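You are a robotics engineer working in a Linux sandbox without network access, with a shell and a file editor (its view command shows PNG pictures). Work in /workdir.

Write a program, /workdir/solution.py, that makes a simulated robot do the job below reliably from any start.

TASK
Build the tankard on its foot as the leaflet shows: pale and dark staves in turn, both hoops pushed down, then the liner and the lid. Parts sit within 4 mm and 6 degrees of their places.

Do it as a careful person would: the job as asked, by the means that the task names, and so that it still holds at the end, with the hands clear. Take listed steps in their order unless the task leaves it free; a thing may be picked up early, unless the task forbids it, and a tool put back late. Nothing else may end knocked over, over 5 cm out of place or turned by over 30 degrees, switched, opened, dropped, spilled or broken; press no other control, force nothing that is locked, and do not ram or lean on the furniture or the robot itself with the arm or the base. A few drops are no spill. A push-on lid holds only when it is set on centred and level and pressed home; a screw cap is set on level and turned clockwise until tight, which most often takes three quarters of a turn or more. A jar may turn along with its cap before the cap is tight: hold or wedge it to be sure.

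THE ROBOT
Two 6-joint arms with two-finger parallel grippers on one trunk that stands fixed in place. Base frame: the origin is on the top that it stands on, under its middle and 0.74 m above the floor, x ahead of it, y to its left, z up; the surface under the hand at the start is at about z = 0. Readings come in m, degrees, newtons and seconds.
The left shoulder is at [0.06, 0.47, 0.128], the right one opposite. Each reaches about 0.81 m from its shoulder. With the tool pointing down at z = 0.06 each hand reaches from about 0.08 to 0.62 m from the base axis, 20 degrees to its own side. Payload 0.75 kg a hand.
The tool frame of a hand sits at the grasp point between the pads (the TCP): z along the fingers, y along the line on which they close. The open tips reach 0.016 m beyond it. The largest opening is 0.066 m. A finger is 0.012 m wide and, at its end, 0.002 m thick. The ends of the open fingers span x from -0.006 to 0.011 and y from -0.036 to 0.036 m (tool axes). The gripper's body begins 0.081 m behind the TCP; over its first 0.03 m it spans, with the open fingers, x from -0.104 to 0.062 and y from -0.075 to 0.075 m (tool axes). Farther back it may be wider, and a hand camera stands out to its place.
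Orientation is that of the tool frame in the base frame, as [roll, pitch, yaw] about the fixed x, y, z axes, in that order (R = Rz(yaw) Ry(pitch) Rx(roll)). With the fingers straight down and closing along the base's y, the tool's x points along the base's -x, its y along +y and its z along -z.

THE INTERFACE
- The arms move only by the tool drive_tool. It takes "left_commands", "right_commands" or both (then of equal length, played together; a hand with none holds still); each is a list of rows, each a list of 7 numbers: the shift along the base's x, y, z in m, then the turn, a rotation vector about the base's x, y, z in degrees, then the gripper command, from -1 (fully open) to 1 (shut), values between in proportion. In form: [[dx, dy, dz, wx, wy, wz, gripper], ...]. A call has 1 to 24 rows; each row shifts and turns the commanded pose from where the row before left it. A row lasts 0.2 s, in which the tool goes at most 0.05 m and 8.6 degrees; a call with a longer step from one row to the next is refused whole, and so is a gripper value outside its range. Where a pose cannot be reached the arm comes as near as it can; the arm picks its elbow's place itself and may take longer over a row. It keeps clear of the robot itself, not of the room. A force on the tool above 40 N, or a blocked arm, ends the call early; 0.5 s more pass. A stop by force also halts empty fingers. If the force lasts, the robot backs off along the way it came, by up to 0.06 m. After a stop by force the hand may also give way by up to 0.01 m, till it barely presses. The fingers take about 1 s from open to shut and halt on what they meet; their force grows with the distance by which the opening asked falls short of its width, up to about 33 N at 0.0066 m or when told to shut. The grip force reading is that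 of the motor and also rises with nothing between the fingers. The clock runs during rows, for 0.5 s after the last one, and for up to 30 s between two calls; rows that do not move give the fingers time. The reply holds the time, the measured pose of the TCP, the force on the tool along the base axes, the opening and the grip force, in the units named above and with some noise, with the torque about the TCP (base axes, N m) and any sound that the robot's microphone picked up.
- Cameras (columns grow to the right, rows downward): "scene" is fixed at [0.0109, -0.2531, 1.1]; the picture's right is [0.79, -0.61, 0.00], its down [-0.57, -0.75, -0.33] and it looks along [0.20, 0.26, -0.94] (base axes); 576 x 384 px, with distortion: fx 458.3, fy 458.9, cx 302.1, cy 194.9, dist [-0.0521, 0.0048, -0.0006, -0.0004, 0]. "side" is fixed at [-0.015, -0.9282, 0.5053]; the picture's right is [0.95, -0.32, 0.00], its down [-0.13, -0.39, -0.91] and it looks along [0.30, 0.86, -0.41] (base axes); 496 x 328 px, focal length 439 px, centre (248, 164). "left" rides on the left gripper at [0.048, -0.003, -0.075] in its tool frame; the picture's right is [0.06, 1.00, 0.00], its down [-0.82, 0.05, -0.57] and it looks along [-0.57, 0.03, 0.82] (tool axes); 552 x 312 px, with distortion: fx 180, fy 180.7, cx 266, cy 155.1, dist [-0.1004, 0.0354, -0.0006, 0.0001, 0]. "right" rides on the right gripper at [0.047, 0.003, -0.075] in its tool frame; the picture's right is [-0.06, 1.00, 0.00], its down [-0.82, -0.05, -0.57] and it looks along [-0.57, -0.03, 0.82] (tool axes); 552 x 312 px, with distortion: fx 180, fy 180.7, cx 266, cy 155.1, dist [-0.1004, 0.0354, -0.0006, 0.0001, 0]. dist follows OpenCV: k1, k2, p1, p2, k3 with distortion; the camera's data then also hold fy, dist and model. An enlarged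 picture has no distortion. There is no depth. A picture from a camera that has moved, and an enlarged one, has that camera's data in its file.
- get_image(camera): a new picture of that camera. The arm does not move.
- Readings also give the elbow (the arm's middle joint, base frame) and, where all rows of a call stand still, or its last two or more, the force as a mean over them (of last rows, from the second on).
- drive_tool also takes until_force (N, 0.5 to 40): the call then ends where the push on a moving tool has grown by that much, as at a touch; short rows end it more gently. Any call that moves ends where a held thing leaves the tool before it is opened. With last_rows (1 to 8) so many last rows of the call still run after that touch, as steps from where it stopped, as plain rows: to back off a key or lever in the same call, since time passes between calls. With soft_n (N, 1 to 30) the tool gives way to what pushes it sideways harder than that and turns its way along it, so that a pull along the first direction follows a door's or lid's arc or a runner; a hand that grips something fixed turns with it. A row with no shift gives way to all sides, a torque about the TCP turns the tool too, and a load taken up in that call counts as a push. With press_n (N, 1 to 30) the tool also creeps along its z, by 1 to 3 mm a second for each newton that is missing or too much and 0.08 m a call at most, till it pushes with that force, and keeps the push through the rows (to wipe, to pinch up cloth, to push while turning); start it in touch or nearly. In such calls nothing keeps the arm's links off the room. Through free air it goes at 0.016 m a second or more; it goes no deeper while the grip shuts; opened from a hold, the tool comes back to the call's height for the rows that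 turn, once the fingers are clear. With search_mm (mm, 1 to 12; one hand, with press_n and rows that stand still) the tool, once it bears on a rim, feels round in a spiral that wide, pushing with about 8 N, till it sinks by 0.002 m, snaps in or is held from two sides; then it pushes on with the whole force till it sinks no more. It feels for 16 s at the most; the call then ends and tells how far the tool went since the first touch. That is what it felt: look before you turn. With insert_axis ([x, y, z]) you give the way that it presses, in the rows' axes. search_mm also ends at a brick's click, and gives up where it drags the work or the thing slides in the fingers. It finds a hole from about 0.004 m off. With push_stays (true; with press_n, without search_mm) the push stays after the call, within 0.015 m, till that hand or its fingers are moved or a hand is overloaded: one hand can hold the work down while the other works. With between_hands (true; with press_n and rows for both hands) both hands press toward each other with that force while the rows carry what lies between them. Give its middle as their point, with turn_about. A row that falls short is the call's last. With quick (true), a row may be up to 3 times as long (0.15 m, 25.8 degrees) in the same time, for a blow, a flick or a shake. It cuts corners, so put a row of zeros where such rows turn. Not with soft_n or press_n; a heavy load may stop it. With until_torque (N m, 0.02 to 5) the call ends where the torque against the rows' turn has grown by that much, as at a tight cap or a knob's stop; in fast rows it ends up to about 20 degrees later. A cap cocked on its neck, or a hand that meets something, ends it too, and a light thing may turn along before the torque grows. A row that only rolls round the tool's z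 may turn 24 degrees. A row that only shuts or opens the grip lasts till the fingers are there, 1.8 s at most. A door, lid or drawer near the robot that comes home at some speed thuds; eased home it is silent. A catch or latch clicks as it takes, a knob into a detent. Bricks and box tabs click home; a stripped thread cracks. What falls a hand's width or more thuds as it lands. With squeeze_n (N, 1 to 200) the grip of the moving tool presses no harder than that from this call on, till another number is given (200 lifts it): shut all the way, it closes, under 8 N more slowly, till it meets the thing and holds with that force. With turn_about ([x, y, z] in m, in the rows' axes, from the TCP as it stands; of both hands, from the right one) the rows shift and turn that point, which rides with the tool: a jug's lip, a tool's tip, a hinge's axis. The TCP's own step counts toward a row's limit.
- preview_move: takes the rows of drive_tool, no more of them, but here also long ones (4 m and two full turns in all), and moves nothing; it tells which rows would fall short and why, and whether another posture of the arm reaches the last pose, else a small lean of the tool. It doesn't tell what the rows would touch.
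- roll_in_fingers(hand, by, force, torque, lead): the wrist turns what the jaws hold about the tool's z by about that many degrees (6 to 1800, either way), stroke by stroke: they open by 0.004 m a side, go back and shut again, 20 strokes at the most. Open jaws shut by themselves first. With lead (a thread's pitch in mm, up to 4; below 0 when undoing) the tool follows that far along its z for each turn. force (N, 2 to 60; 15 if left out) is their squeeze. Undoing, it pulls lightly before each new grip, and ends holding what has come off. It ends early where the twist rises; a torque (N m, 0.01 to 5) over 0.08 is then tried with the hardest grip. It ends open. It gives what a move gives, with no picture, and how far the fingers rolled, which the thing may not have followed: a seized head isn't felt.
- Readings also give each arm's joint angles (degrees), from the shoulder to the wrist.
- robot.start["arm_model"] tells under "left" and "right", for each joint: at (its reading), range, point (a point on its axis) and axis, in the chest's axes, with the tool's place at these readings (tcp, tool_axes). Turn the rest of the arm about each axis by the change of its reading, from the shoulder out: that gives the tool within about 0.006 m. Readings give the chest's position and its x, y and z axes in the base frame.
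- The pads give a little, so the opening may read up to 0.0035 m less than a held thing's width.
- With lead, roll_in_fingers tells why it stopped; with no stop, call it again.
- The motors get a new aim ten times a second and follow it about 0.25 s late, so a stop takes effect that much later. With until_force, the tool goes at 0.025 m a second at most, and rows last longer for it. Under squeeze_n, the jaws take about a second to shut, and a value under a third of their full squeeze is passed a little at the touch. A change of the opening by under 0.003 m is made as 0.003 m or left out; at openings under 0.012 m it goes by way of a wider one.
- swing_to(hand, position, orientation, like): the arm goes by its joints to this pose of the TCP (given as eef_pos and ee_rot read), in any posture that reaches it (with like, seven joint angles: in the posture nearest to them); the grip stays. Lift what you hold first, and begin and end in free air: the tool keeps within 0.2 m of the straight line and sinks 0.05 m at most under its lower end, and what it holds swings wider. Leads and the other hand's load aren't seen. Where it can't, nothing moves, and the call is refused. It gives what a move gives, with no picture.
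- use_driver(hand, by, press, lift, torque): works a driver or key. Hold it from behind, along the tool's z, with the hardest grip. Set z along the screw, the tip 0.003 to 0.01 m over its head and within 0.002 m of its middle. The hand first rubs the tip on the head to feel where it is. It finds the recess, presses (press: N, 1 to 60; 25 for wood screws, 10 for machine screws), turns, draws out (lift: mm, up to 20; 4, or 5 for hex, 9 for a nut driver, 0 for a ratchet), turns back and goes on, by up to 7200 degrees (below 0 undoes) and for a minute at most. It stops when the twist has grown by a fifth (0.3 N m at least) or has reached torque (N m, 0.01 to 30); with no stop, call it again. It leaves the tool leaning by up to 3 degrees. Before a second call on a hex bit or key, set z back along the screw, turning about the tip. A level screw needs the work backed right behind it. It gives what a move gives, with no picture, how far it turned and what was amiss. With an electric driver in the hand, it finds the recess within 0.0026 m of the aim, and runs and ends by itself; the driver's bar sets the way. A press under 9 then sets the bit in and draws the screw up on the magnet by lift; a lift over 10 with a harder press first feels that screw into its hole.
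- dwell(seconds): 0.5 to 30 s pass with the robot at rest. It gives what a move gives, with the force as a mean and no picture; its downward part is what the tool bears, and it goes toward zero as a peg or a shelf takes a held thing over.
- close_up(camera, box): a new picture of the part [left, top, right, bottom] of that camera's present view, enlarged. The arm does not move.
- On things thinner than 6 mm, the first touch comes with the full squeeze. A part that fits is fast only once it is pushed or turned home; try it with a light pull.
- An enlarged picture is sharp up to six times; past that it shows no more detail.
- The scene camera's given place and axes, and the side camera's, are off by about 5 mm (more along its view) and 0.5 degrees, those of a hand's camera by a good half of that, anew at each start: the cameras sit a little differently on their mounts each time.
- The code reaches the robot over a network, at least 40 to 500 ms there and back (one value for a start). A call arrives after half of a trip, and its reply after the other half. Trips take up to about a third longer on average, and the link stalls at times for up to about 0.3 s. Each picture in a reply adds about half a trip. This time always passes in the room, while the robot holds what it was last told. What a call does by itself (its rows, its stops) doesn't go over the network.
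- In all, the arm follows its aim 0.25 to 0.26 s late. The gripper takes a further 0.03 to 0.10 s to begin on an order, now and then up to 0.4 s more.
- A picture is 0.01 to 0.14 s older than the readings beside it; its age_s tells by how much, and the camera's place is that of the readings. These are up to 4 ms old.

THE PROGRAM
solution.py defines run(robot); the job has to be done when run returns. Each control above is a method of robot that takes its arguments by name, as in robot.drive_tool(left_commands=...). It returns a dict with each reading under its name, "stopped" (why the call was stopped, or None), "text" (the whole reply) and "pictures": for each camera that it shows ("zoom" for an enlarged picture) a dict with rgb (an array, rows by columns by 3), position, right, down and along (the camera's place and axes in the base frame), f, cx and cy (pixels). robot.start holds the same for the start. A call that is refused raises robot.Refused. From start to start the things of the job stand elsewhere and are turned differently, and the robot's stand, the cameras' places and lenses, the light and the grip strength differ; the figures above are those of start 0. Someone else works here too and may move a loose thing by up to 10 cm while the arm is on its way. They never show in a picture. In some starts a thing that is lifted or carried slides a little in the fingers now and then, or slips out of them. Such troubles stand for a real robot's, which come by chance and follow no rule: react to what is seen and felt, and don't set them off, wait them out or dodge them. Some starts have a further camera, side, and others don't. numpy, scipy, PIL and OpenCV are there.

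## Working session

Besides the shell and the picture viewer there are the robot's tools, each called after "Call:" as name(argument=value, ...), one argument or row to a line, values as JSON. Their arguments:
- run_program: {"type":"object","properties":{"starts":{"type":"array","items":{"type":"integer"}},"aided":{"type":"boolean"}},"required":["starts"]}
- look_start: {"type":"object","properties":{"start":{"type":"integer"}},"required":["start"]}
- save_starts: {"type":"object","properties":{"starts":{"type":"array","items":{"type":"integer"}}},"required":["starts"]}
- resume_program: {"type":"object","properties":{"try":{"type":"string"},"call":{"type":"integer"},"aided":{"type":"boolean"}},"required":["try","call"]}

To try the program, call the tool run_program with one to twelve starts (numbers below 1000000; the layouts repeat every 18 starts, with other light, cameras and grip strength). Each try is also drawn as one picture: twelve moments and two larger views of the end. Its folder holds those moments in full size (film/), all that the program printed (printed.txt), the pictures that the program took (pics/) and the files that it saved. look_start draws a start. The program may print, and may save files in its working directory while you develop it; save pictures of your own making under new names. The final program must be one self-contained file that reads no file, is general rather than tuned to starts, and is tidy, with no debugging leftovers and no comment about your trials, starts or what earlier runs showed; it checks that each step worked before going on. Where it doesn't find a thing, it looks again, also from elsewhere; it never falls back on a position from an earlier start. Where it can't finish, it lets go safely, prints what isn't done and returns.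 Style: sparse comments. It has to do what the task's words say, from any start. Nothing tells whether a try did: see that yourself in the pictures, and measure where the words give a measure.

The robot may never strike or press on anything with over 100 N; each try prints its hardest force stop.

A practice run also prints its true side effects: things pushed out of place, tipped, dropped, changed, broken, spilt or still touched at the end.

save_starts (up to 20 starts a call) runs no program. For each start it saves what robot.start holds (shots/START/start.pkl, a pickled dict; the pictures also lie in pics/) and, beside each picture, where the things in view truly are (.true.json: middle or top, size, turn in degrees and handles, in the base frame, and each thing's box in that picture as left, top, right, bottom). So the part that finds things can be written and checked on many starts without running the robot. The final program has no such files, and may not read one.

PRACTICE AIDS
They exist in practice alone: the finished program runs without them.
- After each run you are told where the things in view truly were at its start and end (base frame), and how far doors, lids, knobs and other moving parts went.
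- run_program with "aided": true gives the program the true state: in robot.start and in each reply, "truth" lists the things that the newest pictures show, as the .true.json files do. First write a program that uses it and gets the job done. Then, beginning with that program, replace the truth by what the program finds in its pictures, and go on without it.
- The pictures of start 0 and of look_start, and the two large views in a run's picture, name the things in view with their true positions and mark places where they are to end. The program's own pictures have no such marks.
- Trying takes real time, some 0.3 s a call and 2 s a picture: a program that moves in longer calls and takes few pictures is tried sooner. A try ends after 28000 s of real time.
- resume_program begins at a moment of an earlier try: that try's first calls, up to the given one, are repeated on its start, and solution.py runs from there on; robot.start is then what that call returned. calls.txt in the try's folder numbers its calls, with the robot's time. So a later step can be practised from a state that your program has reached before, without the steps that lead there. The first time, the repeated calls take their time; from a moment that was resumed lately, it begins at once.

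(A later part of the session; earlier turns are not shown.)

```bash
cd /workdir && sed -n 830,1240p solution.py
```

```text
        raise Trouble(f"the {self.side} arm cannot reach")

    # -- calibration

    def linearised(self, measure):
        T = measure(self.state)
        return T, np.stack([twist_of(inv(T) @ measure(self.state + d)) / 1e-5 for d in np.eye(21) * 1e-5], 1)

    def learn(self, H, fit, floor):
        noise = np.linalg.inv(fit.info + np.eye(6)) + np.diag(floor ** 2)
        plain = np.linalg.solve(fit.info + np.eye(6), np.linalg.inv(fit.cov) @ fit.x)
        gain = self.cov @ H.T @ np.linalg.inv(H @ self.cov @ H.T + noise)
        self.state = self.state + gain @ plain
        self.cov = self.cov - gain @ H @ self.cov

    def seat_camera(self):
        """Finds how the camera sits on the open hand from the fingertips in its picture."""
        view = self.look()
        T, H = self.linearised(lambda s: inv(self.seat(s)))
        spread = spread_of(0.003, 0.3)
        starts = [T @ pose(d) for d in itertools.product((-0.003, 0, 0.003), repeat=3)]
        fit = max((Fit([view], finger_edges, T, spread, (4, 3, 2), s) for s in starts), key=lambda f: f.count)
        if fit.share > 0.6:
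            self.learn(H, fit, np.r_[[0.0002] * 3, [rad(0.1)] * 3])
        return fit.share > 0.6

    def locate(self, views, marks):
        """Corrects the calibration by the fixed edges, marks(eye), in pictures taken from the present pose."""
        first, rng = self.fixed_at is None, np.random.default_rng(0)
        if not first:
            drift = rad(0.03) + min(0.002 * np.abs(self.q - self.fixed_at).max(), rad(0.1))
            self.cov[:6, :6] += np.eye(6) * drift ** 2
        # The first correction is large, so it only serves as the starting point of a second one.
        for rough in (True, False) if first else (False,):
            T, H = self.linearised(lambda s: inv(self.tool_at(self.q, s) @ self.seat(s)))
            spread = H @ self.cov @ H.T
            fit, wide = Fit(views, marks, T, spread, (5, 3, 2, 1.5)), 1.5 * spread + spread_of(0.004, 0.7)
            for _ in range(5 if rough else 1):
                for _, step in roam(lambda steps, _: jig_scores(views[0], T @ steps), wide, rng) if fit.share < 0.55 + 0.15 * rough else ():
                    other = Fit(views, marks, T, wide, (12, 8, 5, 3, 2), T @ step)
                    fit = other if other.count > 1.1 * fit.count else fit
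            if fit.count < 45 or fit.share < 0.48 + 0.06 * rough:
                return None
            before = self.cov
            self.learn(H, fit, np.r_[[0.0001] * 3, [rad(0.05)] * 3])
            if rough:
                self.cov = before
        self.fixed_at = self.q
        return fit

    # -- pictures

    def view_of(self, picture):
        """A resting arm creeps, so each picture also renews its readings."""
        view = View(picture, self.gains)
        self.q = self.refined(self.q, view.told @ inv(self.mount), 1e-4)
        return view

    def look(self):
        return self.view_of(self.robot.get_image(camera=self.side)["pictures"][self.side])

    def zoom(self, X, margin=6):
        """An enlarged picture round these points of the camera's frame."""
        uv = self.lens.pixels(X)
        half = ((np.ptp(uv, axis=0) / 2 + margin) / self.lens.size).max().clip(0.09, 0.49) * self.lens.size
        middle = ((uv.min(0) + uv.max(0)) / 2).clip(half, self.lens.size - half)
        box = [int(v) for v in np.r_[middle - half, middle + half]]
        return self.view_of(self.robot.close_up(camera=self.side, box=box)["pictures"]["zoom"])

    def clear(self, X):
        """Which points of the camera's frame lie ahead of the fingers or between them."""
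        x, y, z = np.moveaxis(X @ self.seat()[:3, :3].T, -1, 0)
        return (x > -0.52 * z) | (np.abs(y) < 5 * self.width * z)

    def solids(self, but=None):
        fingers = [solid(self.tool(), finger_corners(self.width, s)) for s in (1, -1)]
        return fingers + ([self.load.solid(self.tool() @ self.held)] if self.load not in (None, but) else [])

    def points(self):
        """Points on the hand and its load, in the tool's frame."""
        return np.vstack([hand_points(self.width)] + ([apply(self.held, self.load.points)] if self.load else []))

    # -- moves

    def read(self, reply):
        key = self.side + "_"
        self.told = pose(reply[key + "eef_pos"], Rotation.from_euler("xyz", reply[key + "ee_rot"], degrees=True).as_matrix())
        self.q = self.refined(rad(np.array(reply[key + "joint angles"])[JOINTS]) * self.sense, self.told, 1)
        self.width = reply[key + "grip_width"]

    def aim(self):
        return self.inverse(self.command)

    def rows_to(self, T):
        shift, spin = T[:3, 3] - self.command[:3, 3], turn_of(T[:3, :3] @ self.command[:3, :3].T)
        n = max(1, int(np.ceil(max(norm(shift) / 0.048, norm(spin) / rad(8.4)))))
        self.command = T
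        return [[*map(float, shift / n), *map(float, deg(spin) / n), self.grip]] * n

    def send(self, rows, **options):
        for i in range(0, len(rows), 24):
            reply = self.robot.drive_tool(**{self.side + "_commands": rows[i:i + 24]}, **options)
            stopped, short = reply["stopped"], any("out of reach" in key for key in reply)
            self.read(reply)
            if stopped:
                self.command, self.way = self.told, np.zeros(6)
            elif short:
                self.aim_here()
            if self.load and (self.width < 0.4 * self.gripped or "left the tool" in (stopped or "")):
                self.load = None
                raise Lost("it slipped out of the fingers")
            if stopped or short:
                return False
        return True

    def aim_here(self):
        """A row that falls short leaves the commanded pose unknown, so it is set anew."""
        self.command, self.way = self.forward(self.q - DROOP), np.zeros(6)
        angles = Rotation.from_matrix(self.command[:3, :3]).as_euler("xyz", degrees=True)
        try:
            self.read(self.robot.swing_to(hand=self.side, position=self.command[:3, 3].tolist(), orientation=angles.tolist(),
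                                          like=np.insert(deg(self.q * self.sense), 2, 0).tolist()))
        except self.robot.Refused:
            self.command = self.told

    def still(self, n=1):
        return [[0.0] * 6 + [self.grip]] * n

    def set_grip(self, width, wait=1, **options):
        self.grip = float(np.clip(1 - 2 * width / OPEN, -1, 1))
        return self.send(self.still(wait), **options)

    def usual_lead(self, q, way):
        sag = SHOULDER * rad(0.2 if way[1] > 0 else 1.3) * (np.sin(q[1] + self.crook) - 0.52)
        return np.where(way > 0, self.lead[0], self.lead[1]) - sag

    def rows_along(self, path, gently):
        """Rows through joint readings, each joint's command leading it across its dead band.

        Going gently, the shoulder is given a row of its own to turn about, so that the tool does not dip.
        """
        rows, at, lead = [], self.q.copy(), self.aim() - self.q
        for q in path:
            go = np.abs(q - at) > rad([0.035, 0.05, 0.05, 0.08, 0.08, 0.15])
            way = np.where(go, np.sign(q - at), self.way)
            usual = self.usual_lead(q, way)
            lead = np.where(way != self.way, usual, np.where(go, np.clip(lead, usual - rad(0.5), usual + rad(0.5)), lead))
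            if gently and (way != self.way)[1]:
                rows += self.rows_to(self.forward(at + lead))
            self.way, at = way, np.where(go, q, at)
            rows += self.rows_to(self.forward(at + lead))
        return rows

    def follow(self, path, gently=False, rest=1, free=True):
        """Moves through joint readings. A move in free air also teaches how far the joints trail."""
        driven = np.ptp([self.q, *path], axis=0) > rad(0.2)
        if not self.send(self.rows_along(path, gently) + self.still(rest)):
            return False
        surprise = (self.aim() - self.q - self.usual_lead(self.q, self.way)).clip(-rad(0.7), rad(0.7))
        self.lead[(self.way <= 0) * 1, range(6)] += 0.08 * surprise * driven * free
        return True

    def sunk_to(self, q, point, z):
        """The readings at which the shoulder alone has brought this point of the tool to height z."""
        here, there = (apply(self.tool_at(q + d * SHOULDER), point)[2] for d in (0, 0.01))
        return q + SHOULDER * 0.01 * (z - here) / (there - here)

    def settle(self, T, point, above, back, tolerance, tries=7):
        """Stops above T so that the shoulder alone will bring this point of the tool down within tolerance.

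        The joints stick in very small moves, so they come in with a run-up from back, as often as it takes.
        Tells by how much the point will miss.
        """
        target = apply(T, point)
        goal = self.sunk_to(self.joints_for(T)[0], point, target[2] + above)
        points, hover = np.array([point, point, (0, 0, 0)]), self.tool_at(goal)
        run_up = self.joints_for(moved(hover, back))[0] - goal
        choices = [np.where(np.abs(run_up) < RUN_UP, RUN_UP * s, run_up) for s in itertools.product((1, -1), repeat=6)]
        run_up = min(choices, key=lambda d: norm(apply(self.tool_at(goal + d), points) - apply(hover, points) - back))
        bias, count, active = np.zeros(6), np.ones(6), np.ones(6, bool)
        for _ in range(tries):
            if not self.follow([np.where(active, goal + bias + s * run_up, self.q) for s in (1, 1, 0.5, 0)], gently=True):
                return np.inf
            miss = apply(self.tool_at(self.sunk_to(self.q, point, target[2])), point) - target
            ahead, aside = np.abs(miss @ rz(self.q[0])[:, :2]) > tolerance
            if not (ahead or aside):
                break
            ahead |= (apply(self.tool(), point) - target)[2] < above - 0.005
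            count += active
            bias = bias + active * (goal - self.q).clip(-rad(1), rad(1)) / np.minimum(count, 3)
            active = np.array([aside, ahead, ahead, aside, ahead, aside])
        return norm(miss)

    def sink(self, point, z):
        q = self.sunk_to(self.q, point, z)
        return self.follow(np.linspace(self.q, q, 2 + int(abs(q - self.q)[1] / rad(0.4)))[1:], gently=True, rest=2, free=False)

    def line(self, A, B, step=ROW_SHIFT):
        """Poses from A to B on a straight line, turning the way that the wrist allows."""
        qa, qb = self.joints_for(A)[0], self.joints_for(B)[0]
        R = B[:3, :3] @ A[:3, :3].T
        yaw = np.arctan2(R[1, 0] - R[0, 1], R[0, 0] + R[1, 1])
        wanted = (qb - qa)[0] - (qb - qa)[5]
        yaw = wanted + wrap(yaw - wanted)
        swing = turn_of(rz(-yaw) @ R)
        shift = B[:3, 3] - A[:3, 3]
        n = max(1, int(np.ceil(max(norm(shift) / step, np.hypot(yaw, norm(swing)) / ROW_TURN))))
        return [pose(A[:3, 3] + s * shift, rz(s * yaw) @ turn(s * swing) @ A[:3, :3]) for s in np.arange(1, n + 1) / n]

    def through(self, poses, step=ROW_SHIFT):
        out = [self.tool()]
        for T in poses:
            out += self.line(out[-1], T, step)
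        return out[1:]

    def go(self, *poses, step=ROW_SHIFT, **options):
        return self.follow([self.joints_near(T) for T in self.through(poses, step)], **options)

    def lift(self):
        self.go(raised(self.tool(), 0.034), step=0.01, gently=True)

    def tools_at(self, Q):
        """The tool's poses for many joint readings at once."""
        Q = Q + self.offsets(self.q, self.state)
        base = Rotation.from_euler("z", Q[:, :1])
        upper = base * Rotation.from_euler("y", Q[:, 1:2] + self.crook)
        fore = base * Rotation.from_euler("y", Q[:, 1:2] + Q[:, 2:3])
        M = np.tile(np.eye(4), (len(Q), 1, 1))
        M[:, :3, :3] = (fore * Rotation.from_euler("ZYZ", Q[:, 3:])).as_matrix()
        M[:, :3, 3] = self.shoulder + upper.apply(UP * self.upper) + fore.apply(UP * self.fore) + M[:, :3, 2] * self.hand
        return twist(self.state[15:]) @ inv(self.jig) @ M

    def route(self, goal, points, ground):
        """Joint readings from here to goal that keep these points of the tool above the ground."""
        s = np.linspace(0, 1, 31)[:, None]
        bumps = np.maximum(0, 1 - 3 * np.abs(s - [1 / 3, 2 / 3]))
        rng = np.random.default_rng(0)
        width = rad([6, 10, 14, 8, 14, 10])

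        def paths(X):
            Q = self.q + s * (goal - self.q) + bumps @ X
            low = np.minimum(self.limits[:, 0] + rad(3), np.minimum(self.q, goal))
            high = np.maximum(self.limits[:, 1] - rad(3), np.maximum(self.q, goal))
            low[[2, 4]] = np.minimum([self.crook + rad(15), rad(15)], np.minimum(self.q, goal)[[2, 4]])
            return Q.clip(low, high)

        def judge(X):
            Q = paths(X)
            M = self.tools_at(Q.reshape(-1, 6))
            depth = ground.depth(points @ M[:, :3, :3].transpose(0, 2, 1) + M[:, None, :3, 3]).max(1).reshape(len(X), -1)
            # The wrist keeps away from the shoulder's upright axis, where the arm cannot follow.
            out = self.upper * np.sin(Q[..., 1] + self.crook) + self.fore * np.sin(Q[..., 1] + Q[..., 2])
            depth = np.maximum(depth, 0.1 - out)
            length = norm(np.diff(Q, axis=1), axis=2).sum(1)
            allowed = np.maximum(0, np.maximum(depth[:, :1] * (1 - 5 * s.T), depth[:, -1:] * (5 * s.T - 4)))
            over = np.maximum(0, depth - allowed)
            return length + 60 * over.sum(1) + 200 * over.max(1), over.max(1)

        best = np.zeros((1, 2, 6))
        for k in range(24):
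            if k % 8 == 0 and judge(best)[1][0] < 0.001:
                return paths(best[:1])[0]
            X = best[rng.integers(len(best), size=200)] + rng.normal(size=(200, 2, 6)) * width * 0.7 ** (k % 8)
            X = np.concatenate([best, X])
            best = X[np.argsort(judge(X)[0])[:8]]
        if judge(best)[1][0] > 0.005:
            raise Trouble(f"there is no free way for the {self.side} arm")
        return paths(best[:1])[0]

    def travel(self, T, ground):
        """Goes to T round what stands about."""
        Q = self.route(self.joints_near(T), self.points(), ground)
        M = self.tools_at(Q)
        steps = np.maximum(np.abs(np.diff(Q, axis=0)).max(1) / rad(7), norm(np.diff(M[:, :3, 3], axis=0), axis=1) / ROW_SHIFT)
        time = np.r_[0, np.cumsum(steps + 1e-6)] / (0.7 if self.load else 1)
        ticks = np.linspace(0, time[-1], int(time[-1]) + 2)
        ticks = np.r_[ticks[1:-1], (ticks[-2] + 3 * ticks[-1]) / 4, ticks[-1]]
        if not self.follow(np.stack([np.interp(ticks, time, q) for q in Q.T], 1), rest=2):
            raise Trouble(f"the {self.side} arm was stopped on its way")


# --------------------------------------------------------------- the bench

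class Ground:
    """Heights of what stands about, grown by a margin. Each block is (points round its outline, top)."""
    CELL, LOW, SIZE = 0.002, np.array([-0.6, -0.7]), (560, 700)
    SILL_X, SILL_Z = 0.29, 0.3

    def __init__(self, blocks, margin):
        self.heights = np.zeros(self.SIZE, np.float32)
        for outline, top in sorted(blocks, key=lambda block: block[1]):
            cells = np.round((np.asarray(outline)[:, :2] - self.LOW) / self.CELL).astype(np.int32)
            cv2.fillConvexPoly(self.heights, cv2.convexHull(cells[:, ::-1].copy()), float(top))
        # Beside a block the ground falls away steeply, so depth also tells how near its side a point is.
        self.near = [self.heights]
        for k in range(round(margin / self.CELL)):
            shape = cv2.MORPH_CROSS if k % 2 == 0 else cv2.MORPH_RECT
            self.near.append(cv2.dilate(self.near[-1], cv2.getStructuringElement(shape, (3, 3))))
        self.near, self.margin = np.stack(self.near, -1), margin

    def cells(self, P):
        return tuple(np.moveaxis(np.round((P[..., :2] - self.LOW) / self.CELL).clip(0, np.array(self.SIZE) - 1).astype(int), -1, 0))

    def depth(self, P):
        """How far each point is inside the margin; more than the margin means a touch."""
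        i, j = self.cells(P)
        z = P[..., 2]
        out = np.zeros(z.shape, np.float32)
        close = self.near[i, j, -1] + self.margin > z
        under = self.near[i[close], j[close]] - z[close][:, None]
        aside = self.CELL * np.arange(self.near.shape[-1])
        out[close] = self.margin - np.maximum(aside, -under).min(1) + 0.3 * np.maximum(under[:, 0], 0)
        return np.maximum(out, self.margin + np.minimum(P[..., 0] - self.SILL_X, z - self.SILL_Z))


def rectangle(x0, x1, y0, y1):
    return np.array([[x0, y0], [x1, y0], [x1, y1], [x0, y1]])


def disc(middle, r):
    return np.asarray(middle)[:2] + circle(r, 0, 16)[:, :2]


def posts(r, top):
    return np.vstack([circle(r, z, 16)[:, :3] for z in (0, top)])


class Bench:
    """What is known of the things on the bench."""

    def __init__(self, jig):
        self.jig = jig
        self.racked = {(side, k): rack_place(side, k) for side in (1, -1) for k in range(6)}
        self.standing, self.loose, self.fitted = {}, {}, {}
        self.pale, self.sway = None, np.zeros(3)

    def things(self, but=()):
        staves = [(STAVE, T) for T in (*self.racked.values(), *self.standing.values())]
        parts = [(PARTS[name].shape, T) for name, T in (*self.loose.items(), *self.fitted.items())]
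        return [(shape, T) for shape, T in staves + parts if all(T is not other for other in but)]

    def solids(self, but=()):
        return [solid(pose(STAND), posts(STAND_RADIUS - 0.006, STAND_TOP))] + [shape.solid(T) for shape, T in self.things(but)]

    def ring(self, low):
        """The foot and the standing staves from some height up, as one shape."""
        def edges(eye):
            rows = np.vstack([foot_edges(eye)] + [placed(T, stave_edges(apply(inv(T), eye))) for T in self.standing.values()])
            rows = rows[rows[:, 2] > low]
            return rows[::len(rows) // 700 + 1]
        return SimpleNamespace(edges=edges, points=np.vstack([circle(0.046, z, 12)[:, :3] for z in (low, STAVE_TOP)]))

    def marks(self, solids):
        """The fixed edges that a camera can see past these further solids."""
        solids = solids + self.solids()

        def model(eye):
            edges = [placed(T, stave_edges(apply(inv(T), eye))[::3]) for T in self.racked.values()]
            return unhidden(np.vstack([jig_edges(eye)] + [e[e[:, 2] > BOSS_TOP] for e in edges]), eye, solids)
        return model

    def ground(self, margin, but=(), more=()):
        base = inv(self.jig)
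        blocks = [(disc([0, 0], FOOT_RADIUS), BOSS_TOP), (rectangle(-0.07, 0.07, -0.07, 0.07), PLATE_TOP),
                  (disc(STAND, STAND_RADIUS), STAND_TOP), (disc(base[:3, 3], 0.065), 1.2)]
        for side in (1, -1):
            mount = apply(base, [0.06, 0.47 * side, 0])
            blocks += [(rectangle(-0.14, 0.15, side * RACK_Y - 0.018, side * RACK_Y + 0.018), RACK_TOP),
                       (disc(mount, 0.11), 0.04), (disc(mount, 0.065), 0.2), (rectangle(-0.6, 0.5, side * 0.56, side * 0.7), 0.12)]
        # The leaflet leans back behind the jig; the next kit lies to the left.
        blocks += [(rectangle(0.155 + d, 0.5, -0.215, 0.215), 1.65 * (d + 0.02)) for d in np.arange(0, 0.17, 0.02)]
        blocks += [(rectangle(-0.13, 0.14, 0.39, 0.49), 0.031), (rectangle(-0.13, 0.14, 0.49, 0.7), 0.05),
                   (rectangle(0.14, 0.5, 0.47, 0.7), 0.3), (rectangle(0.37, 0.5, -0.7, 0.7), 0.5)]
        things = [apply(T, shape.points) for shape, T in self.things(but)]
        return Ground(blocks + [(points, points[:, 2].max()) for points in (*things, *more)], margin)


# ----------------------------------------------------------------- the job

STAVE_FOOT = np.array([0.0065, 0.0, 0.0])
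# The far half first. The row grows at both ends.
ORDER = (30, 60, 90, 0, 330, 300, 270, 240, 210, 180, 120, 150)
# Poses of the left hand, mirrored for the right: x, y, z, yaw and tilt.
CALIBRATION_VIEWS = ((-0.06, 0.13, 0.21, 0, 0), (-0.03, 0.1, 0.2, -60, 0), (-0.1, 0.1, 0.19, -10, 20),
                     (-0.02, 0.06, 0.17, -130, 5), (-0.04, 0.02, 0.16, -50, 25))
SEARCH_VIEWS = ((-0.03, 0.35, 0.31, -90, 0), (-0.03, 0.26, 0.31, -90, 5), (-0.2, 0.18, 0.31, -90, 0), (0.07, 0.33, 0.3, -60, 5),
                (-0.18, 0.32, 0.31, -110, 0), (-0.05, 0.2, 0.3, -90, 22), (-0.22, 0.25, 0.31, -20, 0),
                (-0.1, 0.25, 0.31, -20, 0), (0.0, 0.28, 0.3, -10, 10), (0.0, 0.42, 0.31, -80, 0))
PUSH_OPENING = 0.05


class Job:
    def __init__(self, robot):
        self.robot = robot
        self.arms = {1: Arm(robot, "left"), -1: Arm(robot, "right")}
        self.bench = None
        self.todo = ["staves", *PARTS]

    # -- getting about

    def other(self, arm):
        return self.arms[-arm.sign]

    def ground(self, arm, margin=0.012):
        other = self.other(arm)
        return self.bench.ground(margin, more=[apply(other.tool(), other.points())])

    def park(self, arm):
        T = pose([-0.1, 0.33 * arm.sign, 0.22], DOWN)
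        if norm((arm.tool() - T)[:3, 3]) > 0.04:
            arm.travel(T, self.ground(arm))
```

```bash
cd /workdir && sed -n 1240,1570p solution.py
```

```text
            arm.travel(T, self.ground(arm))

    def travel(self, arm, T, margin=0.012):
        self.park(self.other(arm))
        arm.travel(T, self.ground(arm, margin))

    def tour(self, arm, views):
        """Stops at each of these views that the arm can get to."""
        for x, y, z, yaw, tilt in views:
            T = pose([x, y * arm.sign, z], rz(rad(yaw * arm.sign)) @ DOWN @ ry(-rad(tilt)))
            if arm.joints_for(T)[1] > 0 and self.bench.ground(0.016).depth(apply(T, arm.points())).max() <= 0:
                try:
                    self.travel(arm, T, 0.02)
                except Trouble:
                    continue
                yield

    def strain(self, arm, poses, ground, width):
        """A cost for reaching these poses of the tool with room to spare."""
        reached = [arm.joints_for(T) for T in poses]
        spare = min(spare for _, spare in reached)
        if spare < 0.002:
            return np.inf
        depth = max(ground.depth(apply(T, hand_points(width))).max() for T in poses)
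        return np.inf if depth > ground.margin else 1000 * max(0.03 - spare, 0) + 4000 * depth + 3 * abs(reached[0][0][5])

    def easiest(self, arm, choices, ground, width, lifts=(0,)):
        """Of some (cost, pose of the tool), the one with the least cost and strain."""
        return min(((cost + self.strain(arm, [raised(T, z) for z in lifts], ground, width), T) for cost, T in choices),
                   key=lambda choice: choice[0], default=(np.inf, None))

    def watch(self, arm, best=140):
        """Puts the open hand where its camera has the tankard's mouth in view, near the best azimuth."""
        views = [(abs(azimuth - best) + 300 * r + abs(tilt - 35), pinch(polar(r, rad(azimuth * arm.sign), z), 0, azimuth * arm.sign, tilt))
                 for azimuth in (95, 110, 125, 140) for r, z in ((0.12, 0.17), (0.15, 0.18), (0.18, 0.2)) for tilt in (35, 45)]
        cost, T = self.easiest(arm, views, self.ground(arm, 0.02), OPEN)
        if cost == np.inf:
            raise Trouble(f"the {arm.side} hand has no room to look from")
        if norm((arm.tool() - T)[:3, 3]) > 0.012:
            arm.travel(T, self.ground(arm))
        arm.set_grip(OPEN)
        self.fix(arm)

    def stand_back(self, arm):
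        """Takes this hand away from the tankard, then lets both watch it."""
        self.park(self.other(arm))
        self.watch(arm)
        self.watch(self.other(arm))

    def two_looks(self):
        """Stops with both hands watching the tankard, then once more from elsewhere."""
        for azimuth in (140, 100):
            for arm in self.arms.values():
                self.watch(arm, azimuth)
            yield

    # -- measuring

    def hands(self, but=None):
        return [solid for arm in self.arms.values() for solid in arm.solids(but)]

    def fix(self, arm, views=()):
        view = arm.look()
        fit = arm.locate([view, *views], self.bench.marks(self.hands()))
        return fit

    def find_bench(self):
        """Finds the jig roughly, as most cameras see it."""
        pictures = self.robot.start["pictures"]
        for _ in range(3):
            gains = {arm.side: arm.gains for arm in self.arms.values()}
            found = {camera: find_jig(View(picture, gains.get(camera, 1))) for camera, picture in pictures.items()}
            places = {camera: place for camera, (place, score) in found.items() if score > 0.18}
            if len(places) > 1:
                middle = np.median(list(places.values()), 0)
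                self.bench = Bench(pose([*middle[:2], 0], rz(places.get("scene", middle)[2])))
                for arm in self.arms.values():
                    arm.jig = self.bench.jig
                return
            for arm in self.arms.values():
                arm.go(moved(arm.tool(), [0, 0.06 * arm.sign, 0.02]))
            pictures = {camera: self.robot.get_image(camera=camera)["pictures"][camera] for camera in pictures}
        raise Trouble("the foot was not found")

    def calibrate(self):
        for side, arm in self.arms.items():
            seated = arm.seat_camera()
            arm.go(raised(arm.tool(), 0.015), pose([-0.1, 0.33 * side, 0.24], DOWN))
            if not (seated or arm.seat_camera()):
                raise Trouble(f"the {arm.side} camera does not see its fingers")
        shades = []
        for arm in self.arms.values():
            known = arm.state, arm.cov.copy(), None
            for views in (CALIBRATION_VIEWS, CALIBRATION_VIEWS[::-1]):
                arm.state, arm.cov, arm.fixed_at = known
                seen = [self.stave_shades(arm) for _ in self.tour(arm, views) if self.fix(arm)]
                if len(seen) > 2:
                    break
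            else:
                raise Trouble(f"the {arm.side} camera does not see the foot")
            shades += itertools.chain(*seen)
        self.bench.pale = max((1, -1), key=lambda side: np.percentile([shade for rack, shade in shades if rack == side], 25))

    def stave_shades(self, arm):
        """How bright the staves in the two racks look from here, as (rack, brightness)."""
        view, shades = arm.look(), []
        for (rack, _), T in self.bench.racked.items():
            X = apply(inv(arm.camera()) @ T, [[0.005, 0, z] for z in (0.06, 0.08, 0.1, 0.12)])
            shades += [(rack, shade) for shade in view.colours(view.pixels(X))[view.shows(X) & arm.clear(X), 1]]
        return shades

    def see(self, arm, shape, T, spread, but=(), view=None):
        """Fits a thing that is thought to be at T; the fit, in the camera's frame, also has the picture and the pose found."""
        view = view or arm.zoom(apply(inv(arm.camera()) @ T, shape.points), 6 + 400 * np.sqrt(spread[2, 2]))
        solids = self.hands(shape) + self.bench.solids(but)

        def model(eye):
            return unhidden(shape.edges(eye), eye, solids, T)
        fit = search([view], model, inv(arm.camera()) @ T, spread)
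        fit.view, fit.pose, fit.doubt = view, arm.camera() @ fit.T, spread_of(0.0005, 0.5)
        return fit

    def see_held(self, arm):
        """Measures how the load sits in the fingers; gives the picture."""
        T, tips = arm.tool() @ arm.sits, inv(arm.sits) @ pose(TIPS - [0, 0, 0.003])
        spread = spread_of([0.002, 0.0012, 0.002], [1, 3, 1.5], tips)
        fit = self.see(arm, arm.load, T, spread)
        if fit.share < 0.62:
            wide = self.see(arm, arm.load, T, spread_of([0.005, 0.002, 0.006], [4, 10, 4], tips))
            fit = wide if wide.share > fit.share + 0.05 else fit
        if fit.share < 0.4:
            raise Trouble("it is not seen in the fingers")
        arm.held = arm.sits = arm.seat() @ fit.T
        return fit.view

    def see_mouth(self, views):
        """How far the staves' tops have swayed, from some (arm, picture); not a number if none shows them."""
        mouth, spread = self.bench.ring(STAVE_TOP - 0.02), spread_of([0.003, 0.003, 0.001], [0.3, 0.3, 2], pose(UP * STAVE_TOP))
        fits = [fit for arm, view in views if (fit := self.see(arm, mouth, np.eye(4), spread, view=view)).share > 0.45]
        return apply(fuse(fits, spread), UP * STAVE_TOP) * [1, 1, 0] if fits else np.full(3, np.nan)

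    def check_staves(self):
        for _ in self.two_looks():
            self.bench.sway = self.see_mouth([(arm, None) for arm in self.arms.values()])
            if np.isfinite(self.bench.sway).all():
                return
        raise Trouble("the staves do not stand")

    def measure(self, arm, watcher):
        """Measures where the hand is and how its load sits.

        If the other hand watches, it sees the load from the side and tells how the tankard's mouth has swayed.
        """
        view = self.see_held(arm)
        fixed = self.fix(arm, [view])
        if not watcher:
            return np.zeros(3)
        T, tips = arm.tool() @ arm.held, inv(arm.held) @ pose(TIPS)
        spread = spread_of(0.004, 2, tips)
        aside = watcher.zoom(apply(inv(watcher.camera()), np.vstack([apply(T, arm.load.points), self.bench.ring(0.11).points])), 8)
        fits = [self.see(arm, arm.load, T, spread, view=view), self.see(watcher, arm.load, T, spread, view=aside)]
        fits[0].doubt += spread_of(0.0007 if fixed else 0.002, 0.2 if fixed else 0.6, tips)
        step = fuse([fit for fit in fits if fit.share > 0.55], spread)
        arm.held = arm.held @ step
        return self.see_mouth([(watcher, aside)])

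    # -- handling

    def hover(self, arm, T, opening):
        arm.set_grip(opening)
        self.travel(arm, clear_of(T))

    def grip(self, arm, shape, source, grasp, width, **options):
        T = source @ grasp
        back = way_out(T)
        arm.go(moved(T, back * 0.009), step=0.015)
        if arm.settle(T, TIPS, 0, back * 0.007, 0.001) > 0.005:
            arm.go(clear_of(arm.tool()), step=0.012, gently=True)
            raise Lost("the hand did not get to it")
        if abs(apply(arm.tool(), TIPS)[2] - apply(T, TIPS)[2]) > 0.002:
            arm.sink(TIPS, apply(T, TIPS)[2])
        opening = arm.width
        arm.set_grip(0, wait=4, **options)
        if not 0.4 * width < arm.width < width + 0.004:
            self.let_go(arm, opening)
            raise Lost("the fingers missed it")
        arm.load, arm.source, arm.gripped = shape, source, arm.width
        arm.held = arm.sits = inv(arm.tool()) @ source

    def enter(self, arm, mouth, point, wait, back, depth, tolerance, watcher=None, hidden=False):
        """Brings the load from its pose wait into an opening at mouth, till its point is some depth down.

        A load that is hidden there is checked by the readings alone.
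        """
        level, above = apply(mouth, point)[2], 0.01 if watcher else 0.008
        at_rest = self.measure(arm, watcher)

        def measure():
            change = np.nan_to_num(self.measure(arm, watcher) - at_rest)
            return unit(change) * max(norm(change) - 0.001, 0)

        def inside(sway):
            T = arm.tool() @ arm.held
            miss = apply(T, point) - apply(mouth, point) - sway
            return -miss[2] - (0.04 * lean(T) if watcher else 0) > depth and norm(miss[:2]) < 0.005

        for attempt in range(5):
            sway = measure() if attempt else np.zeros(3)
            lead, T = apply(arm.held, point), moved(mouth, sway) @ inv(arm.held)
            arm.go(moved(T, back + UP * (above + 0.002)), step=0.01, gently=True)
            if arm.settle(T, lead, above, back, tolerance) < 0.0025:
                for push in (0.004, 0.006):
                    arm.sink(apply(arm.held, point), level - depth - push)
                    if inside(sway) and (hidden or inside(measure())):
                        return
            lift = level + 0.014 - apply(arm.tool() @ arm.held, point)[2]
            arm.go(raised(arm.tool(), max(lift, 0.008)), wait @ inv(arm.held), step=0.01, gently=True)
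        raise Trouble("it does not go in")

    def let_go(self, arm, opening):
        arm.load = None
        arm.set_grip(opening, wait=3)
        arm.go(clear_of(arm.tool()), step=0.012, gently=True)

    def put_back(self, arm):
        """Sets the load, if there is one, down where it was taken from."""
        if arm.load:
            if norm((arm.tool() @ arm.held - arm.source)[:2, 3]) > 0.01:
                self.travel(arm, raised(arm.source, 0.034) @ inv(arm.held))
                with contextlib.suppress(Trouble):
                    self.measure(arm, None)
                arm.settle(raised(arm.source, 0.016) @ inv(arm.held), apply(arm.held, STAVE_FOOT), 0.008, UP * 0.004, 0.0007)
            arm.go(arm.source @ inv(arm.held), step=0.004, gently=True, rest=2)
            self.let_go(arm, arm.gripped + 0.016)

    # -- the staves

    def stave_way(self, angle):
        """A stave comes in from outside and from the free side, where its wedge shape has room.

        Gives those two directions, its pose at the groove's mouth and its pose before that.
        """
        slot = slot_place(angle)
        free = [s for s in (1, -1) if (angle + 30 * s) % 360 not in self.bench.standing]
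        aside = slot[:3, 1] * sum(free)
        away = slot[:3, 0] * (2, 1, 0.7)[len(free)] + aside
        mouth = moved(slot, UP * (BOSS_TOP - GROOVE_FLOOR) + aside * 0.0008)
        return away, aside, mouth, moved(mouth, UP * 0.022 + away * 0.01)

    def stave_grasp(self, arm, source, angle, least):
        """The cost and the grasp with which this arm takes a stave from source to a slot with the least reach to spare."""
        slot, wait, choices = slot_place(angle), self.stave_way(angle)[-1], []
        for side, tilt in itertools.product((1, -1), range(0, 31, 5)):
            crowded = any(T is not source and a == (angle + 30 * side) % 360 for a, T in self.bench.standing.items())
            grasp = pinch([0.0045, 0, STAVE_LENGTH - 0.013], 0.001, 90 * side, tilt)
            poses = (clear_of(source @ grasp), raised(source @ grasp, 0.034), wait @ grasp, slot @ grasp, clear_of(slot @ grasp))
            spare = min(arm.joints_for(T)[1] for T in poses)
            if spare > least:
                choices.append((tilt + crowded * (tilt + 3) + 1500 * max(0.025 - spare, 0), grasp))
        return min(choices, key=lambda choice: choice[0], default=None)

    def plan_stave(self, angle):
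        """Which stave goes to a slot, and its legs as (arm, slot, grasp). Out of reach, it waits in a free slot."""
        side = self.bench.pale * (1 if angle % 60 == 0 else -1)
        arm, other = self.arms[side], self.arms[-side]
        staves = [(12 * key[1], key, source) for key, source in self.bench.racked.items() if key[0] == side]
        for least in (0.005, 0.002, -0.001):
            plans = [(found[0] - far, key, [(arm, angle, found[1])])
                     for far, key, source in staves if (found := self.stave_grasp(arm, source, angle, least))]
            for via in set(ORDER) - set(self.bench.standing) - {angle} if not plans else ():
                second = self.stave_grasp(other, slot_place(via), angle, least)
                near = sum((via + d) % 360 in self.bench.standing for d in (30, -30))
                plans += [(first[0] + second[0] + 50 * near - far, key, [(arm, via, first[1]), (other, angle, second[1])])
                          for far, key, source in staves if second and (first := self.stave_grasp(arm, source, via, least))]
            if plans:
                return min(plans, key=lambda plan: plan[0])[1:]
        raise Trouble(f"no stave can be brought to the slot at {angle} degrees")

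    def pick_stave(self, arm, source, grasp, from_foot):
        """Takes a stave from a rack or from the foot, which must not come along."""
        def foot_seen():
            return self.see(arm, self.bench.ring(0.02), np.eye(4), spread_of(0.0007, [0.3, 0.3, 1.5])).share if from_foot else 1

        before = foot_seen()
        self.grip(arm, STAVE, source, grasp, 0.009)
        arm.lift()
        if foot_seen() < 0.55 * before:
            raise Trouble("a stave sticks in the foot")

    def place_stave(self, arm, angle):
        slot, (away, aside, mouth, wait) = slot_place(angle), self.stave_way(angle)
        behind = (angle + 30 * np.sign(inv(arm.held)[1, 0])) % 360 in self.bench.standing
        self.travel(arm, wait @ inv(arm.held))
        self.enter(arm, mouth, STAVE_FOOT, wait, (UP + away) * 0.004, 0.004, 0.0006, hidden=behind)
        arm.go(moved(slot, -aside * 0.0004 - UP * 0.001) @ inv(arm.held), step=0.004, rest=2)
        if (arm.tool() @ arm.held)[2, 3] > GROOVE_FLOOR + 0.0015:
            arm.sink(apply(arm.held, STAVE_FOOT), GROOVE_FLOOR - 0.003)
        self.let_go(arm, 0.024)

    def stands(self, arm, angle):
        """Whether a stave is seen in this slot, from here or else from above it."""
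        slot, spread = slot_place(angle), spread_of([0.0007, 0.0015, 0.001], 1.5)
        if self.see(arm, STAVE, slot, spread).share > 0.45:
            return True
        arm.set_grip(OPEN)
        return any(self.fix(arm) and self.see(arm, STAVE, slot, spread).share > 0.55 for _ in self.tour(arm, CALIBRATION_VIEWS))

    def move_stave(self, arm, shelf, key, grasp, angle):
        source = shelf[key]
        for _ in range(5):
            self.hover(arm, source @ grasp, 0.03)
            self.fix(arm)
            del shelf[key]
            taken = False
            try:
                self.pick_stave(arm, source, grasp, shelf is self.bench.standing)
                taken = True
                self.place_stave(arm, angle)
            except Trouble as trouble:
                if arm.load or not taken:
                    self.put_back(arm)
                    shelf[key] = source
                    continue
            if not self.stands(arm, angle):
                break
            self.bench.standing[angle] = slot_place(angle)
            return
        raise Trouble(f"no stave stands in the slot at {angle} degrees")

    def build_staves(self):
        for angle in ORDER:
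```

```bash
cd /workdir && sed -n 1570,1900p solution.py
```

```text
        for angle in ORDER:
            key, legs = self.plan_stave(angle)
            shelf = self.bench.racked
            for arm, slot, grasp in legs:
                self.move_stave(arm, shelf, key, grasp, slot)
                shelf, key = self.bench.standing, slot
        self.stand_back(arm)

    # -- the loose parts

    def see_loose(self, arm, name, guesses, fallen, least):
        """The pose of a part that rests near one of the guesses, if it is seen. One that has fallen may lean on something."""
        part, but = PARTS[name], [self.bench.loose.get(name)]
        for shifts, turns in (([0.005, 0.005, 0.002], [1.5, 1.5, 6]), (0.009, 10))[:1 + fallen]:
            fits = [(self.see(arm, part.shape, T, spread_of(shifts, turns, pose(part.shape.middle, T[:3, :3].T)), but), T) for T in guesses]
            fit, T = max(fits, key=lambda pair: pair[0].share)
            if fit.share > least + 0.08 * (name == "handle hoop") and fit.count > 40:
                return fit.pose @ pose(R=rz(heading(inv(fit.pose) @ T) * (part.same is ROUND)))
        return None

    def scan(self, arm, fallen):
        """Looks from here for the parts whose places are not known; the one named may have fallen."""
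        view, bench = arm.look(), self.bench
        for name in ("handle hoop", "plain hoop", "liner", "lid"):
            if name in bench.loose or name in bench.fitted:
                continue
            part, ground = PARTS[name], bench.ground(0.02)

            def free(P):
                return ((ground.near[..., -1][ground.cells(P)] < 0.021) & (norm(P, axis=-1) > 0.075) & (P[..., 0] > -0.36)
                        & (norm((P - arm.camera()[:3, 3])[..., :2], axis=-1) < 0.4))
            guesses = spot(view, arm.camera(), arm.clear, free, part.looks)
            if name == fallen == "liner":
                guesses = spot(view, arm.camera(), arm.clear, free, LYING_LOOKS)[:2] + guesses
            for T in guesses:
                X = apply(inv(arm.camera()) @ T, part.shape.points)
                if (view.shows(X) & arm.clear(X)).mean() < 0.7:
                    continue
                if name == "liner" and lean(T) > 1:
                    T = self.see_loose(arm, name, [T], True, 0.45)
                    T = None if T is None else self.see_loose(arm, name, [T, T @ END_OVER_END], False, 0.65)
                else:
                    T = self.see_loose(arm, name, [T], name == fallen, 0.55)
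                if T is not None and ground.heights[ground.cells(apply(T, part.shape.middle))] < 0.13:
                    bench.loose[name] = T
                    break

    def find(self, name, fallen):
        """Looks for a part, and for the others that lie on its side."""
        for rounds, side in enumerate(np.array([1, -1, 1]) * PARTS[name].side):
            arm = self.arms[side]
            if name in self.bench.loose:
                return
            arm.set_grip(OPEN)
            for k, _ in enumerate(self.tour(arm, SEARCH_VIEWS)):
                self.scan(arm, name if fallen or rounds else None)
                missing = [n for n in PARTS if PARTS[n].side == side and n not in (*self.bench.loose, *self.bench.fitted)]
                if name in self.bench.loose and (not missing or k > 3):
                    return
        raise Trouble(f"the {name} was not found")

    def plan_part(self, name):
        """The arm, the part's pose as the grasp meets it, the grasp, and the part's pose at its place."""
        part, T = PARTS[name], self.bench.loose[name]
        ground, plans = self.bench.ground(0.008, [T]), []
        for arm, (cost, grasp) in itertools.product(self.arms.values(), part.grasps):
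            lifts = part.mouth - part.home[2, 3] + np.array([0.025, 0])
            there, home = self.easiest(arm, [(0, part.home @ S @ grasp) for S in part.same], ground, part.opening, lifts)
            if there < np.inf:
                here, source = self.easiest(arm, [(0, T @ S @ grasp) for S in part.same], ground, part.opening, (0.04, 0))
                plans.append((cost + here + there + 20 * (arm.sign != part.side), arm, source @ inv(grasp), grasp, home @ inv(grasp)))
        cost, *plan = min(plans, key=lambda plan: plan[0], default=(np.inf,))
        if cost == np.inf:
            raise Trouble(f"the {name} cannot be taken as it lies")
        return plan

    def take(self, arm, name, source, grasp, opening, width, **options):
        """Looks again from close by, as the part may have been moved, and grips it."""
        shape, loose = PARTS[name].shape, self.bench.loose
        self.hover(arm, source @ grasp, opening)
        loose[name] = T = self.see_loose(arm, name, [source], True, 0.5)
        if T is None:
            del loose[name]
        if T is None or norm(apply(T, shape.points) - apply(source, shape.points), axis=1).max() > 0.02:
            raise Lost(f"the {name} has been moved")
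        del loose[name]
        self.grip(arm, shape, T, grasp, width, **options)

    def stand_up(self, name):
        """Sets the lying liner on its end, or else lays it down where it can be taken for that."""
        self.find("lid", False)
        T = self.bench.loose[name]
        ground, plans = self.bench.ground(0.008, [T]), []
        for arm, (cost, grasp) in itertools.product(self.arms.values(), FLANK_GRASPS):
            here = self.strain(arm, [clear_of(T @ grasp), raised(T @ grasp, 0.034), T @ grasp], ground, OPEN)
            spots = [pose([x, y * arm.sign, 0]) for x in (-0.16, -0.08, 0, 0.08) for y in (0.24, 0.31)] if here < np.inf else []
            rests = [(100 * abs(spot[0, 3]), spot @ S) for spot in spots for S in ROUND[::2]] + [(500, spot @ ROUND[12] @ LINER_LYING) for spot in spots[4:]]
            rests = [(more, rest @ grasp) for more, rest in rests if ground.depth(apply(rest, BARREL) + UP * 0.02).max() < 0.001]
            there, last = self.easiest(arm, rests, ground, OPEN, (0.034, 0))
            plans.append((cost + here + there, arm, grasp, last))
        cost, arm, grasp, last = min(plans, key=lambda plan: plan[0])
        if cost == np.inf:
            raise Trouble(f"the {name} cannot be stood up")
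        self.take(arm, name, T, grasp, OPEN, 0.064)
        arm.lift()
        rest = last @ inv(grasp)
        self.travel(arm, raised(rest, 0.034) @ inv(arm.held))
        arm.go(raised(rest, -0.002) @ inv(arm.held), step=0.005, gently=True, rest=2)
        arm.load = None
        arm.set_grip(OPEN, wait=3)
        arm.go(arm.tool() @ pose(-UP * 0.04), step=0.008, gently=True)
        self.bench.loose[name] = rest

    def turn_over(self, name):
        """Turns the handle hoop right side up.

        Lifted in a loose grip it swings till it hangs. Gripped hard, it is tipped further and laid down on its far rim.
        """
        part, T = PARTS[name], self.bench.loose[name]
        ground, plans = self.bench.ground(0.008, [T]), []
        middle, corner = apply(T, part.shape.middle) * [1, 1, 0], apply(T, HANDLE_CORNER)
        rests = [pose(middle, rz(heading(T) + rad(a))) @ moved(HANDLE_LYING, -part.shape.middle * [1, 1, 0]) for a in (0, 180, 25, -25, 155, -155)]
        rests = [rest for rest in rests if ground.depth(apply(rest, part.shape.points) + UP * 0.012).max() < 0.001]

        def grasps(T, best, side):
            return [(abs(tilt - best), pinch(apply(T, HANDLE_CORNER), 0.004, deg(heading(T)) + 90 - 90 * side, tilt * side))
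                    for tilt in range(0, 61, 5)]

        for arm, side in itertools.product(self.arms.values(), (1, -1)):
            here, first = self.easiest(arm, grasps(T, 35, side), ground, part.opening, (0.14, 0))
            tipped = [way for rest in rests for way in grasps(rest, 70 - deg(np.arccos(-first[2, 2])), -side)]
            there, last = self.easiest(arm, tipped, ground, part.opening, (0.09, 0))
            plans.append((here + there, arm, first, last))
        cost, arm, first, last = min(plans, key=lambda plan: plan[0])
        if cost == np.inf:
            raise Trouble(f"the {name} cannot be turned over")
        try:
            self.take(arm, name, T, inv(T) @ first, part.opening, part.width, squeeze_n=2.5)
            arm.go(raised(arm.tool(), 0.02), raised(moved(first, (middle - corner) * [1, 1, 0]), 0.14), step=0.012, gently=True, rest=4)
        finally:
            arm.send(arm.still(3), squeeze_n=200)
        arm.go(raised(last, 0.1), step=0.02)
        arm.go(last, step=0.008, gently=True, rest=2)
        self.let_go(arm, part.opening)

    def place_part(self, arm, name, home):
        """The plain hoop slides down by itself; the other parts are taken to their places in the hand."""
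        part, watcher = PARTS[name], self.other(arm)
        mouth = moved(home, UP * (part.mouth - home[2, 3]) + self.bench.sway)
        wait = raised(mouth, 0.035 if arm.joints_for(raised(mouth, 0.035) @ inv(arm.held))[1] > 0.002 else 0.025)
        self.travel(arm, wait @ inv(arm.held), 0.024)
        self.watch(watcher)
        try:
            self.enter(arm, mouth, np.zeros(3), wait, UP * 0.005, part.depth, 0.0008, watcher)
            if name in ("handle hoop", "liner"):
                arm.go(raised(home, 0.012) @ inv(arm.held), step=0.005)
                self.measure(arm, watcher)
                arm.settle(home @ inv(arm.held), apply(arm.held, part.shape.top), 0.007, UP * 0.005, 0.0007)
            if name != "plain hoop":
                top = apply(arm.held, part.shape.top)
                arm.sink(top, apply(home, part.shape.top)[2] - part.press)
        except Lost as lost:
            print(f"{name}: {lost}")
        self.bench.fitted[name] = mouth
        self.let_go(arm, part.width + (0.01 if name == "plain hoop" else 0.018))
        self.stand_back(arm)

    def inspect(self, name):
        """Measures with both cameras how a part sits on the tankard: by how much its top misses, and how it leans."""
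        part, fitted = PARTS[name], self.bench.fitted
        span = 0.01 if name == "lid" else part.mouth - part.home[2, 3]
        spread = spread_of([0.003, 0.003, 0.004], 3, pose(part.shape.top))
        room = np.vstack([apply(raised(part.home, z), part.shape.points) for z in (0, min(span, 0.03 if name == "liner" else 1))])
        found = []
        for _ in self.two_looks():
            views = [(arm, arm.zoom(apply(inv(arm.camera()), room[room[:, 2] > (name == "liner") * 0.11]))) for arm in self.arms.values()]
            for T in [raised(part.home, z) for z in np.arange(0, span + 0.01, 0.012)]:
                fits = [self.see(arm, part.shape, T, spread, [fitted[name]], view) for arm, view in views]
                found.append((np.mean([fit.share for fit in fits]), T @ fuse([fit for fit in fits if fit.share > 0.5], spread)))
                if found[-1][0] > 0.68:
                    break
            share, T = max(found, key=lambda pair: pair[0])
            if share > 0.5:
                fitted[name], miss = T, apply(T, part.shape.top) - apply(part.home, part.shape.top)
                return miss, lean(T)
        del fitted[name]
        raise Lost(f"the {name} is not on the tankard")

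    def push_poses(self, name, arm):
        """Ways to push a part down at its rim, as (cost, fingertip, the tool at the touch, the tool clear of it).

        The handle hoop is high up, where a slanting push would lean the staves. It gets one open finger,
        right under the wrist, while the other hangs in the tankard.
        """
        (r, z), T = PARTS[name].rim, self.bench.fitted[name]
        for azimuth in np.arange(45, 181, 15) * arm.sign:
            out, touch = polar(1, rad(azimuth)), apply(T, polar(r, rad(azimuth) - heading(T), z))
            cost = -8000 * (touch - apply(T, UP * z))[2]
            if name != "handle hoop":
                for tilt in (25, 35) if abs(azimuth + 90) > 40 or "handle hoop" not in self.bench.fitted else ():
                    R = pinch(touch, 0, azimuth, tilt)[:3, :3]
                    yield cost + tilt, NIB, pose(touch - R @ NIB, R), pose(touch - R @ NIB + (out + UP) * 0.02, R)
            elif abs(azimuth + 90) > 20:
                over = touch + out * 0.005 + UP * ((LINER_TOP if "liner" in self.bench.fitted else STAVE_TOP) + 0.014 - touch[2])
                for side, tilt in itertools.product((1, -1), (0, 10)):
                    tip = TIPS + [0, side * (PUSH_OPENING / 2 + 0.001), 0]
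                    R = turn(np.cross(UP, out) * rad(7)) @ pinch(touch, 0, azimuth + 90 * side, tilt)[:3, :3]
                    yield 2 * cost + 3 * tilt, tip, pose(touch - R @ tip, R), pose(over - R @ tip, R)

    def push(self, name):
        """Pushes a part down where it is highest."""
        part, bench = PARTS[name], self.bench
        ground = bench.ground(0.008, [*bench.standing.values(), *bench.fitted.values()])
        opening = PUSH_OPENING * (name == "handle hoop")
        cost, arm, tip, T, clear = min(((cost + self.strain(arm, way[1:], ground, opening), arm, *way)
                                        for arm in self.arms.values() for cost, *way in self.push_poses(name, arm)), key=lambda plan: plan[0])
        if cost == np.inf:
            raise Trouble(f"the {name} is out of reach")
        touch = apply(T, tip)
        out = unit(touch * [1, 1, 0])
        arm.set_grip(opening)
        self.travel(arm, clear)
        self.fix(arm)
        arm.go(moved(T, out * 0.005 + UP * 0.013), step=0.008, gently=True)
        if arm.settle(T, tip, 0.008, (out + UP) * 0.004, 0.0008) < 0.002:
            arm.sink(tip, max(part.home[2, 3] + part.rim[1], touch[2] - 0.01) - (0.008 if opening else 0.004))
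        arm.go(moved(arm.tool(), out * 0.004 + UP * 0.01), clear, step=0.008, gently=True)
        self.stand_back(arm)

    def drive_home(self, name, least):
        """Pushes a part at least so often, and on till it is down and level."""
        for pushes in range(6):
            miss, tilt = self.inspect(name)
            if pushes >= least and max(miss[2] / MOST_OFF, tilt / MOST_TILT) < 0.85 + 0.2 * (pushes - least):
                return
            if pushes < 5:
                with contextlib.suppress(Trouble):
                    self.push(name)
        raise Trouble(f"the {name} does not go down")

    def straighten(self):
        """The staves lean easily. Fingers that close on the lid's knob over the foot's middle draw them upright."""
        part, bench = PARTS["lid"], self.bench
        for _ in range(4):
            miss = (apply(bench.fitted["lid"], part.shape.top) - apply(part.home, part.shape.top)) * [1, 1, 0]
            if norm(miss) < 0.0017:
                return
            ground = bench.ground(0.008, [*bench.standing.values(), *bench.fitted.values()])
            goal = moved(part.home, -0.25 * miss) @ pose(R=rz(np.arctan2(miss[1], miss[0]) + np.pi / 2))
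            grasps = [(cost + 60 * abs(S[1, 0]), goal @ S @ grasp) for cost, grasp in part.grasps for S in ROUND]
            cost, T, arm = min(((*self.easiest(arm, grasps, ground, part.opening, (0.036, 0)), arm) for arm in self.arms.values()),
                               key=lambda plan: plan[0])
            if cost == np.inf:
                raise Trouble("the lid is out of reach")
            self.hover(arm, T, part.opening)
            self.fix(arm)
            with contextlib.suppress(Lost):
                self.grip(arm, part.shape, goal, inv(goal) @ T, part.width)
                self.let_go(arm, part.opening)
            self.stand_back(arm)
            self.drive_home("lid", 0)

    def fit_part(self, name):
        part, loose = PARTS[name], self.bench.loose
        for attempt in range(12):
            self.check_staves()
            self.find(name, attempt > 0)
            try:
                if lean(loose[name]) > rad(60) and name in ("liner", "handle hoop"):
                    (self.stand_up if name == "liner" else self.turn_over)(name)
                    continue
                arm, source, grasp, home = self.plan_part(name)
                self.take(arm, name, source, grasp, part.opening, part.width)
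                arm.lift()
                self.see_held(arm)
                self.place_part(arm, name, home)
                self.drive_home(name, "hoop" in name)
                return
            except Trouble as trouble:
                if name in self.bench.fitted:
                    raise
                for arm in self.arms.values():
                    self.put_back(arm)
                if not isinstance(trouble, Lost):
                    loose.clear()
        raise Trouble(f"the {name} could not be fitted")

    # -- the whole

    def build(self):
        self.find_bench()
        self.calibrate()
        self.build_staves()
        self.todo.remove("staves")
        self.fit_parts()

    def fit_parts(self):
        for name in PARTS:
            if name == "lid":
                self.drive_home("handle hoop", 0)
            self.fit_part(name)
            self.todo.remove(name)
        self.straighten()
        for name in ("handle hoop", "lid"):
            miss, tilt = self.inspect(name)
            if norm(miss) > MOST_OFF or tilt > MOST_TILT:
                self.todo.append(name)

    def wind_up(self):
        for step, arm in itertools.product((self.put_back, self.park), self.arms.values()):
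            with contextlib.suppress(Trouble, self.robot.Refused):
                step(arm)


def run(robot):
    job = Job(robot)
    try:
        job.build()
    except Exception as trouble:
        print(f"Stopped: {trouble}")
    if job.bench:
        job.wind_up()
    print("Not done: " + ", ".join(job.todo) if job.todo else "The tankard is built.")
```

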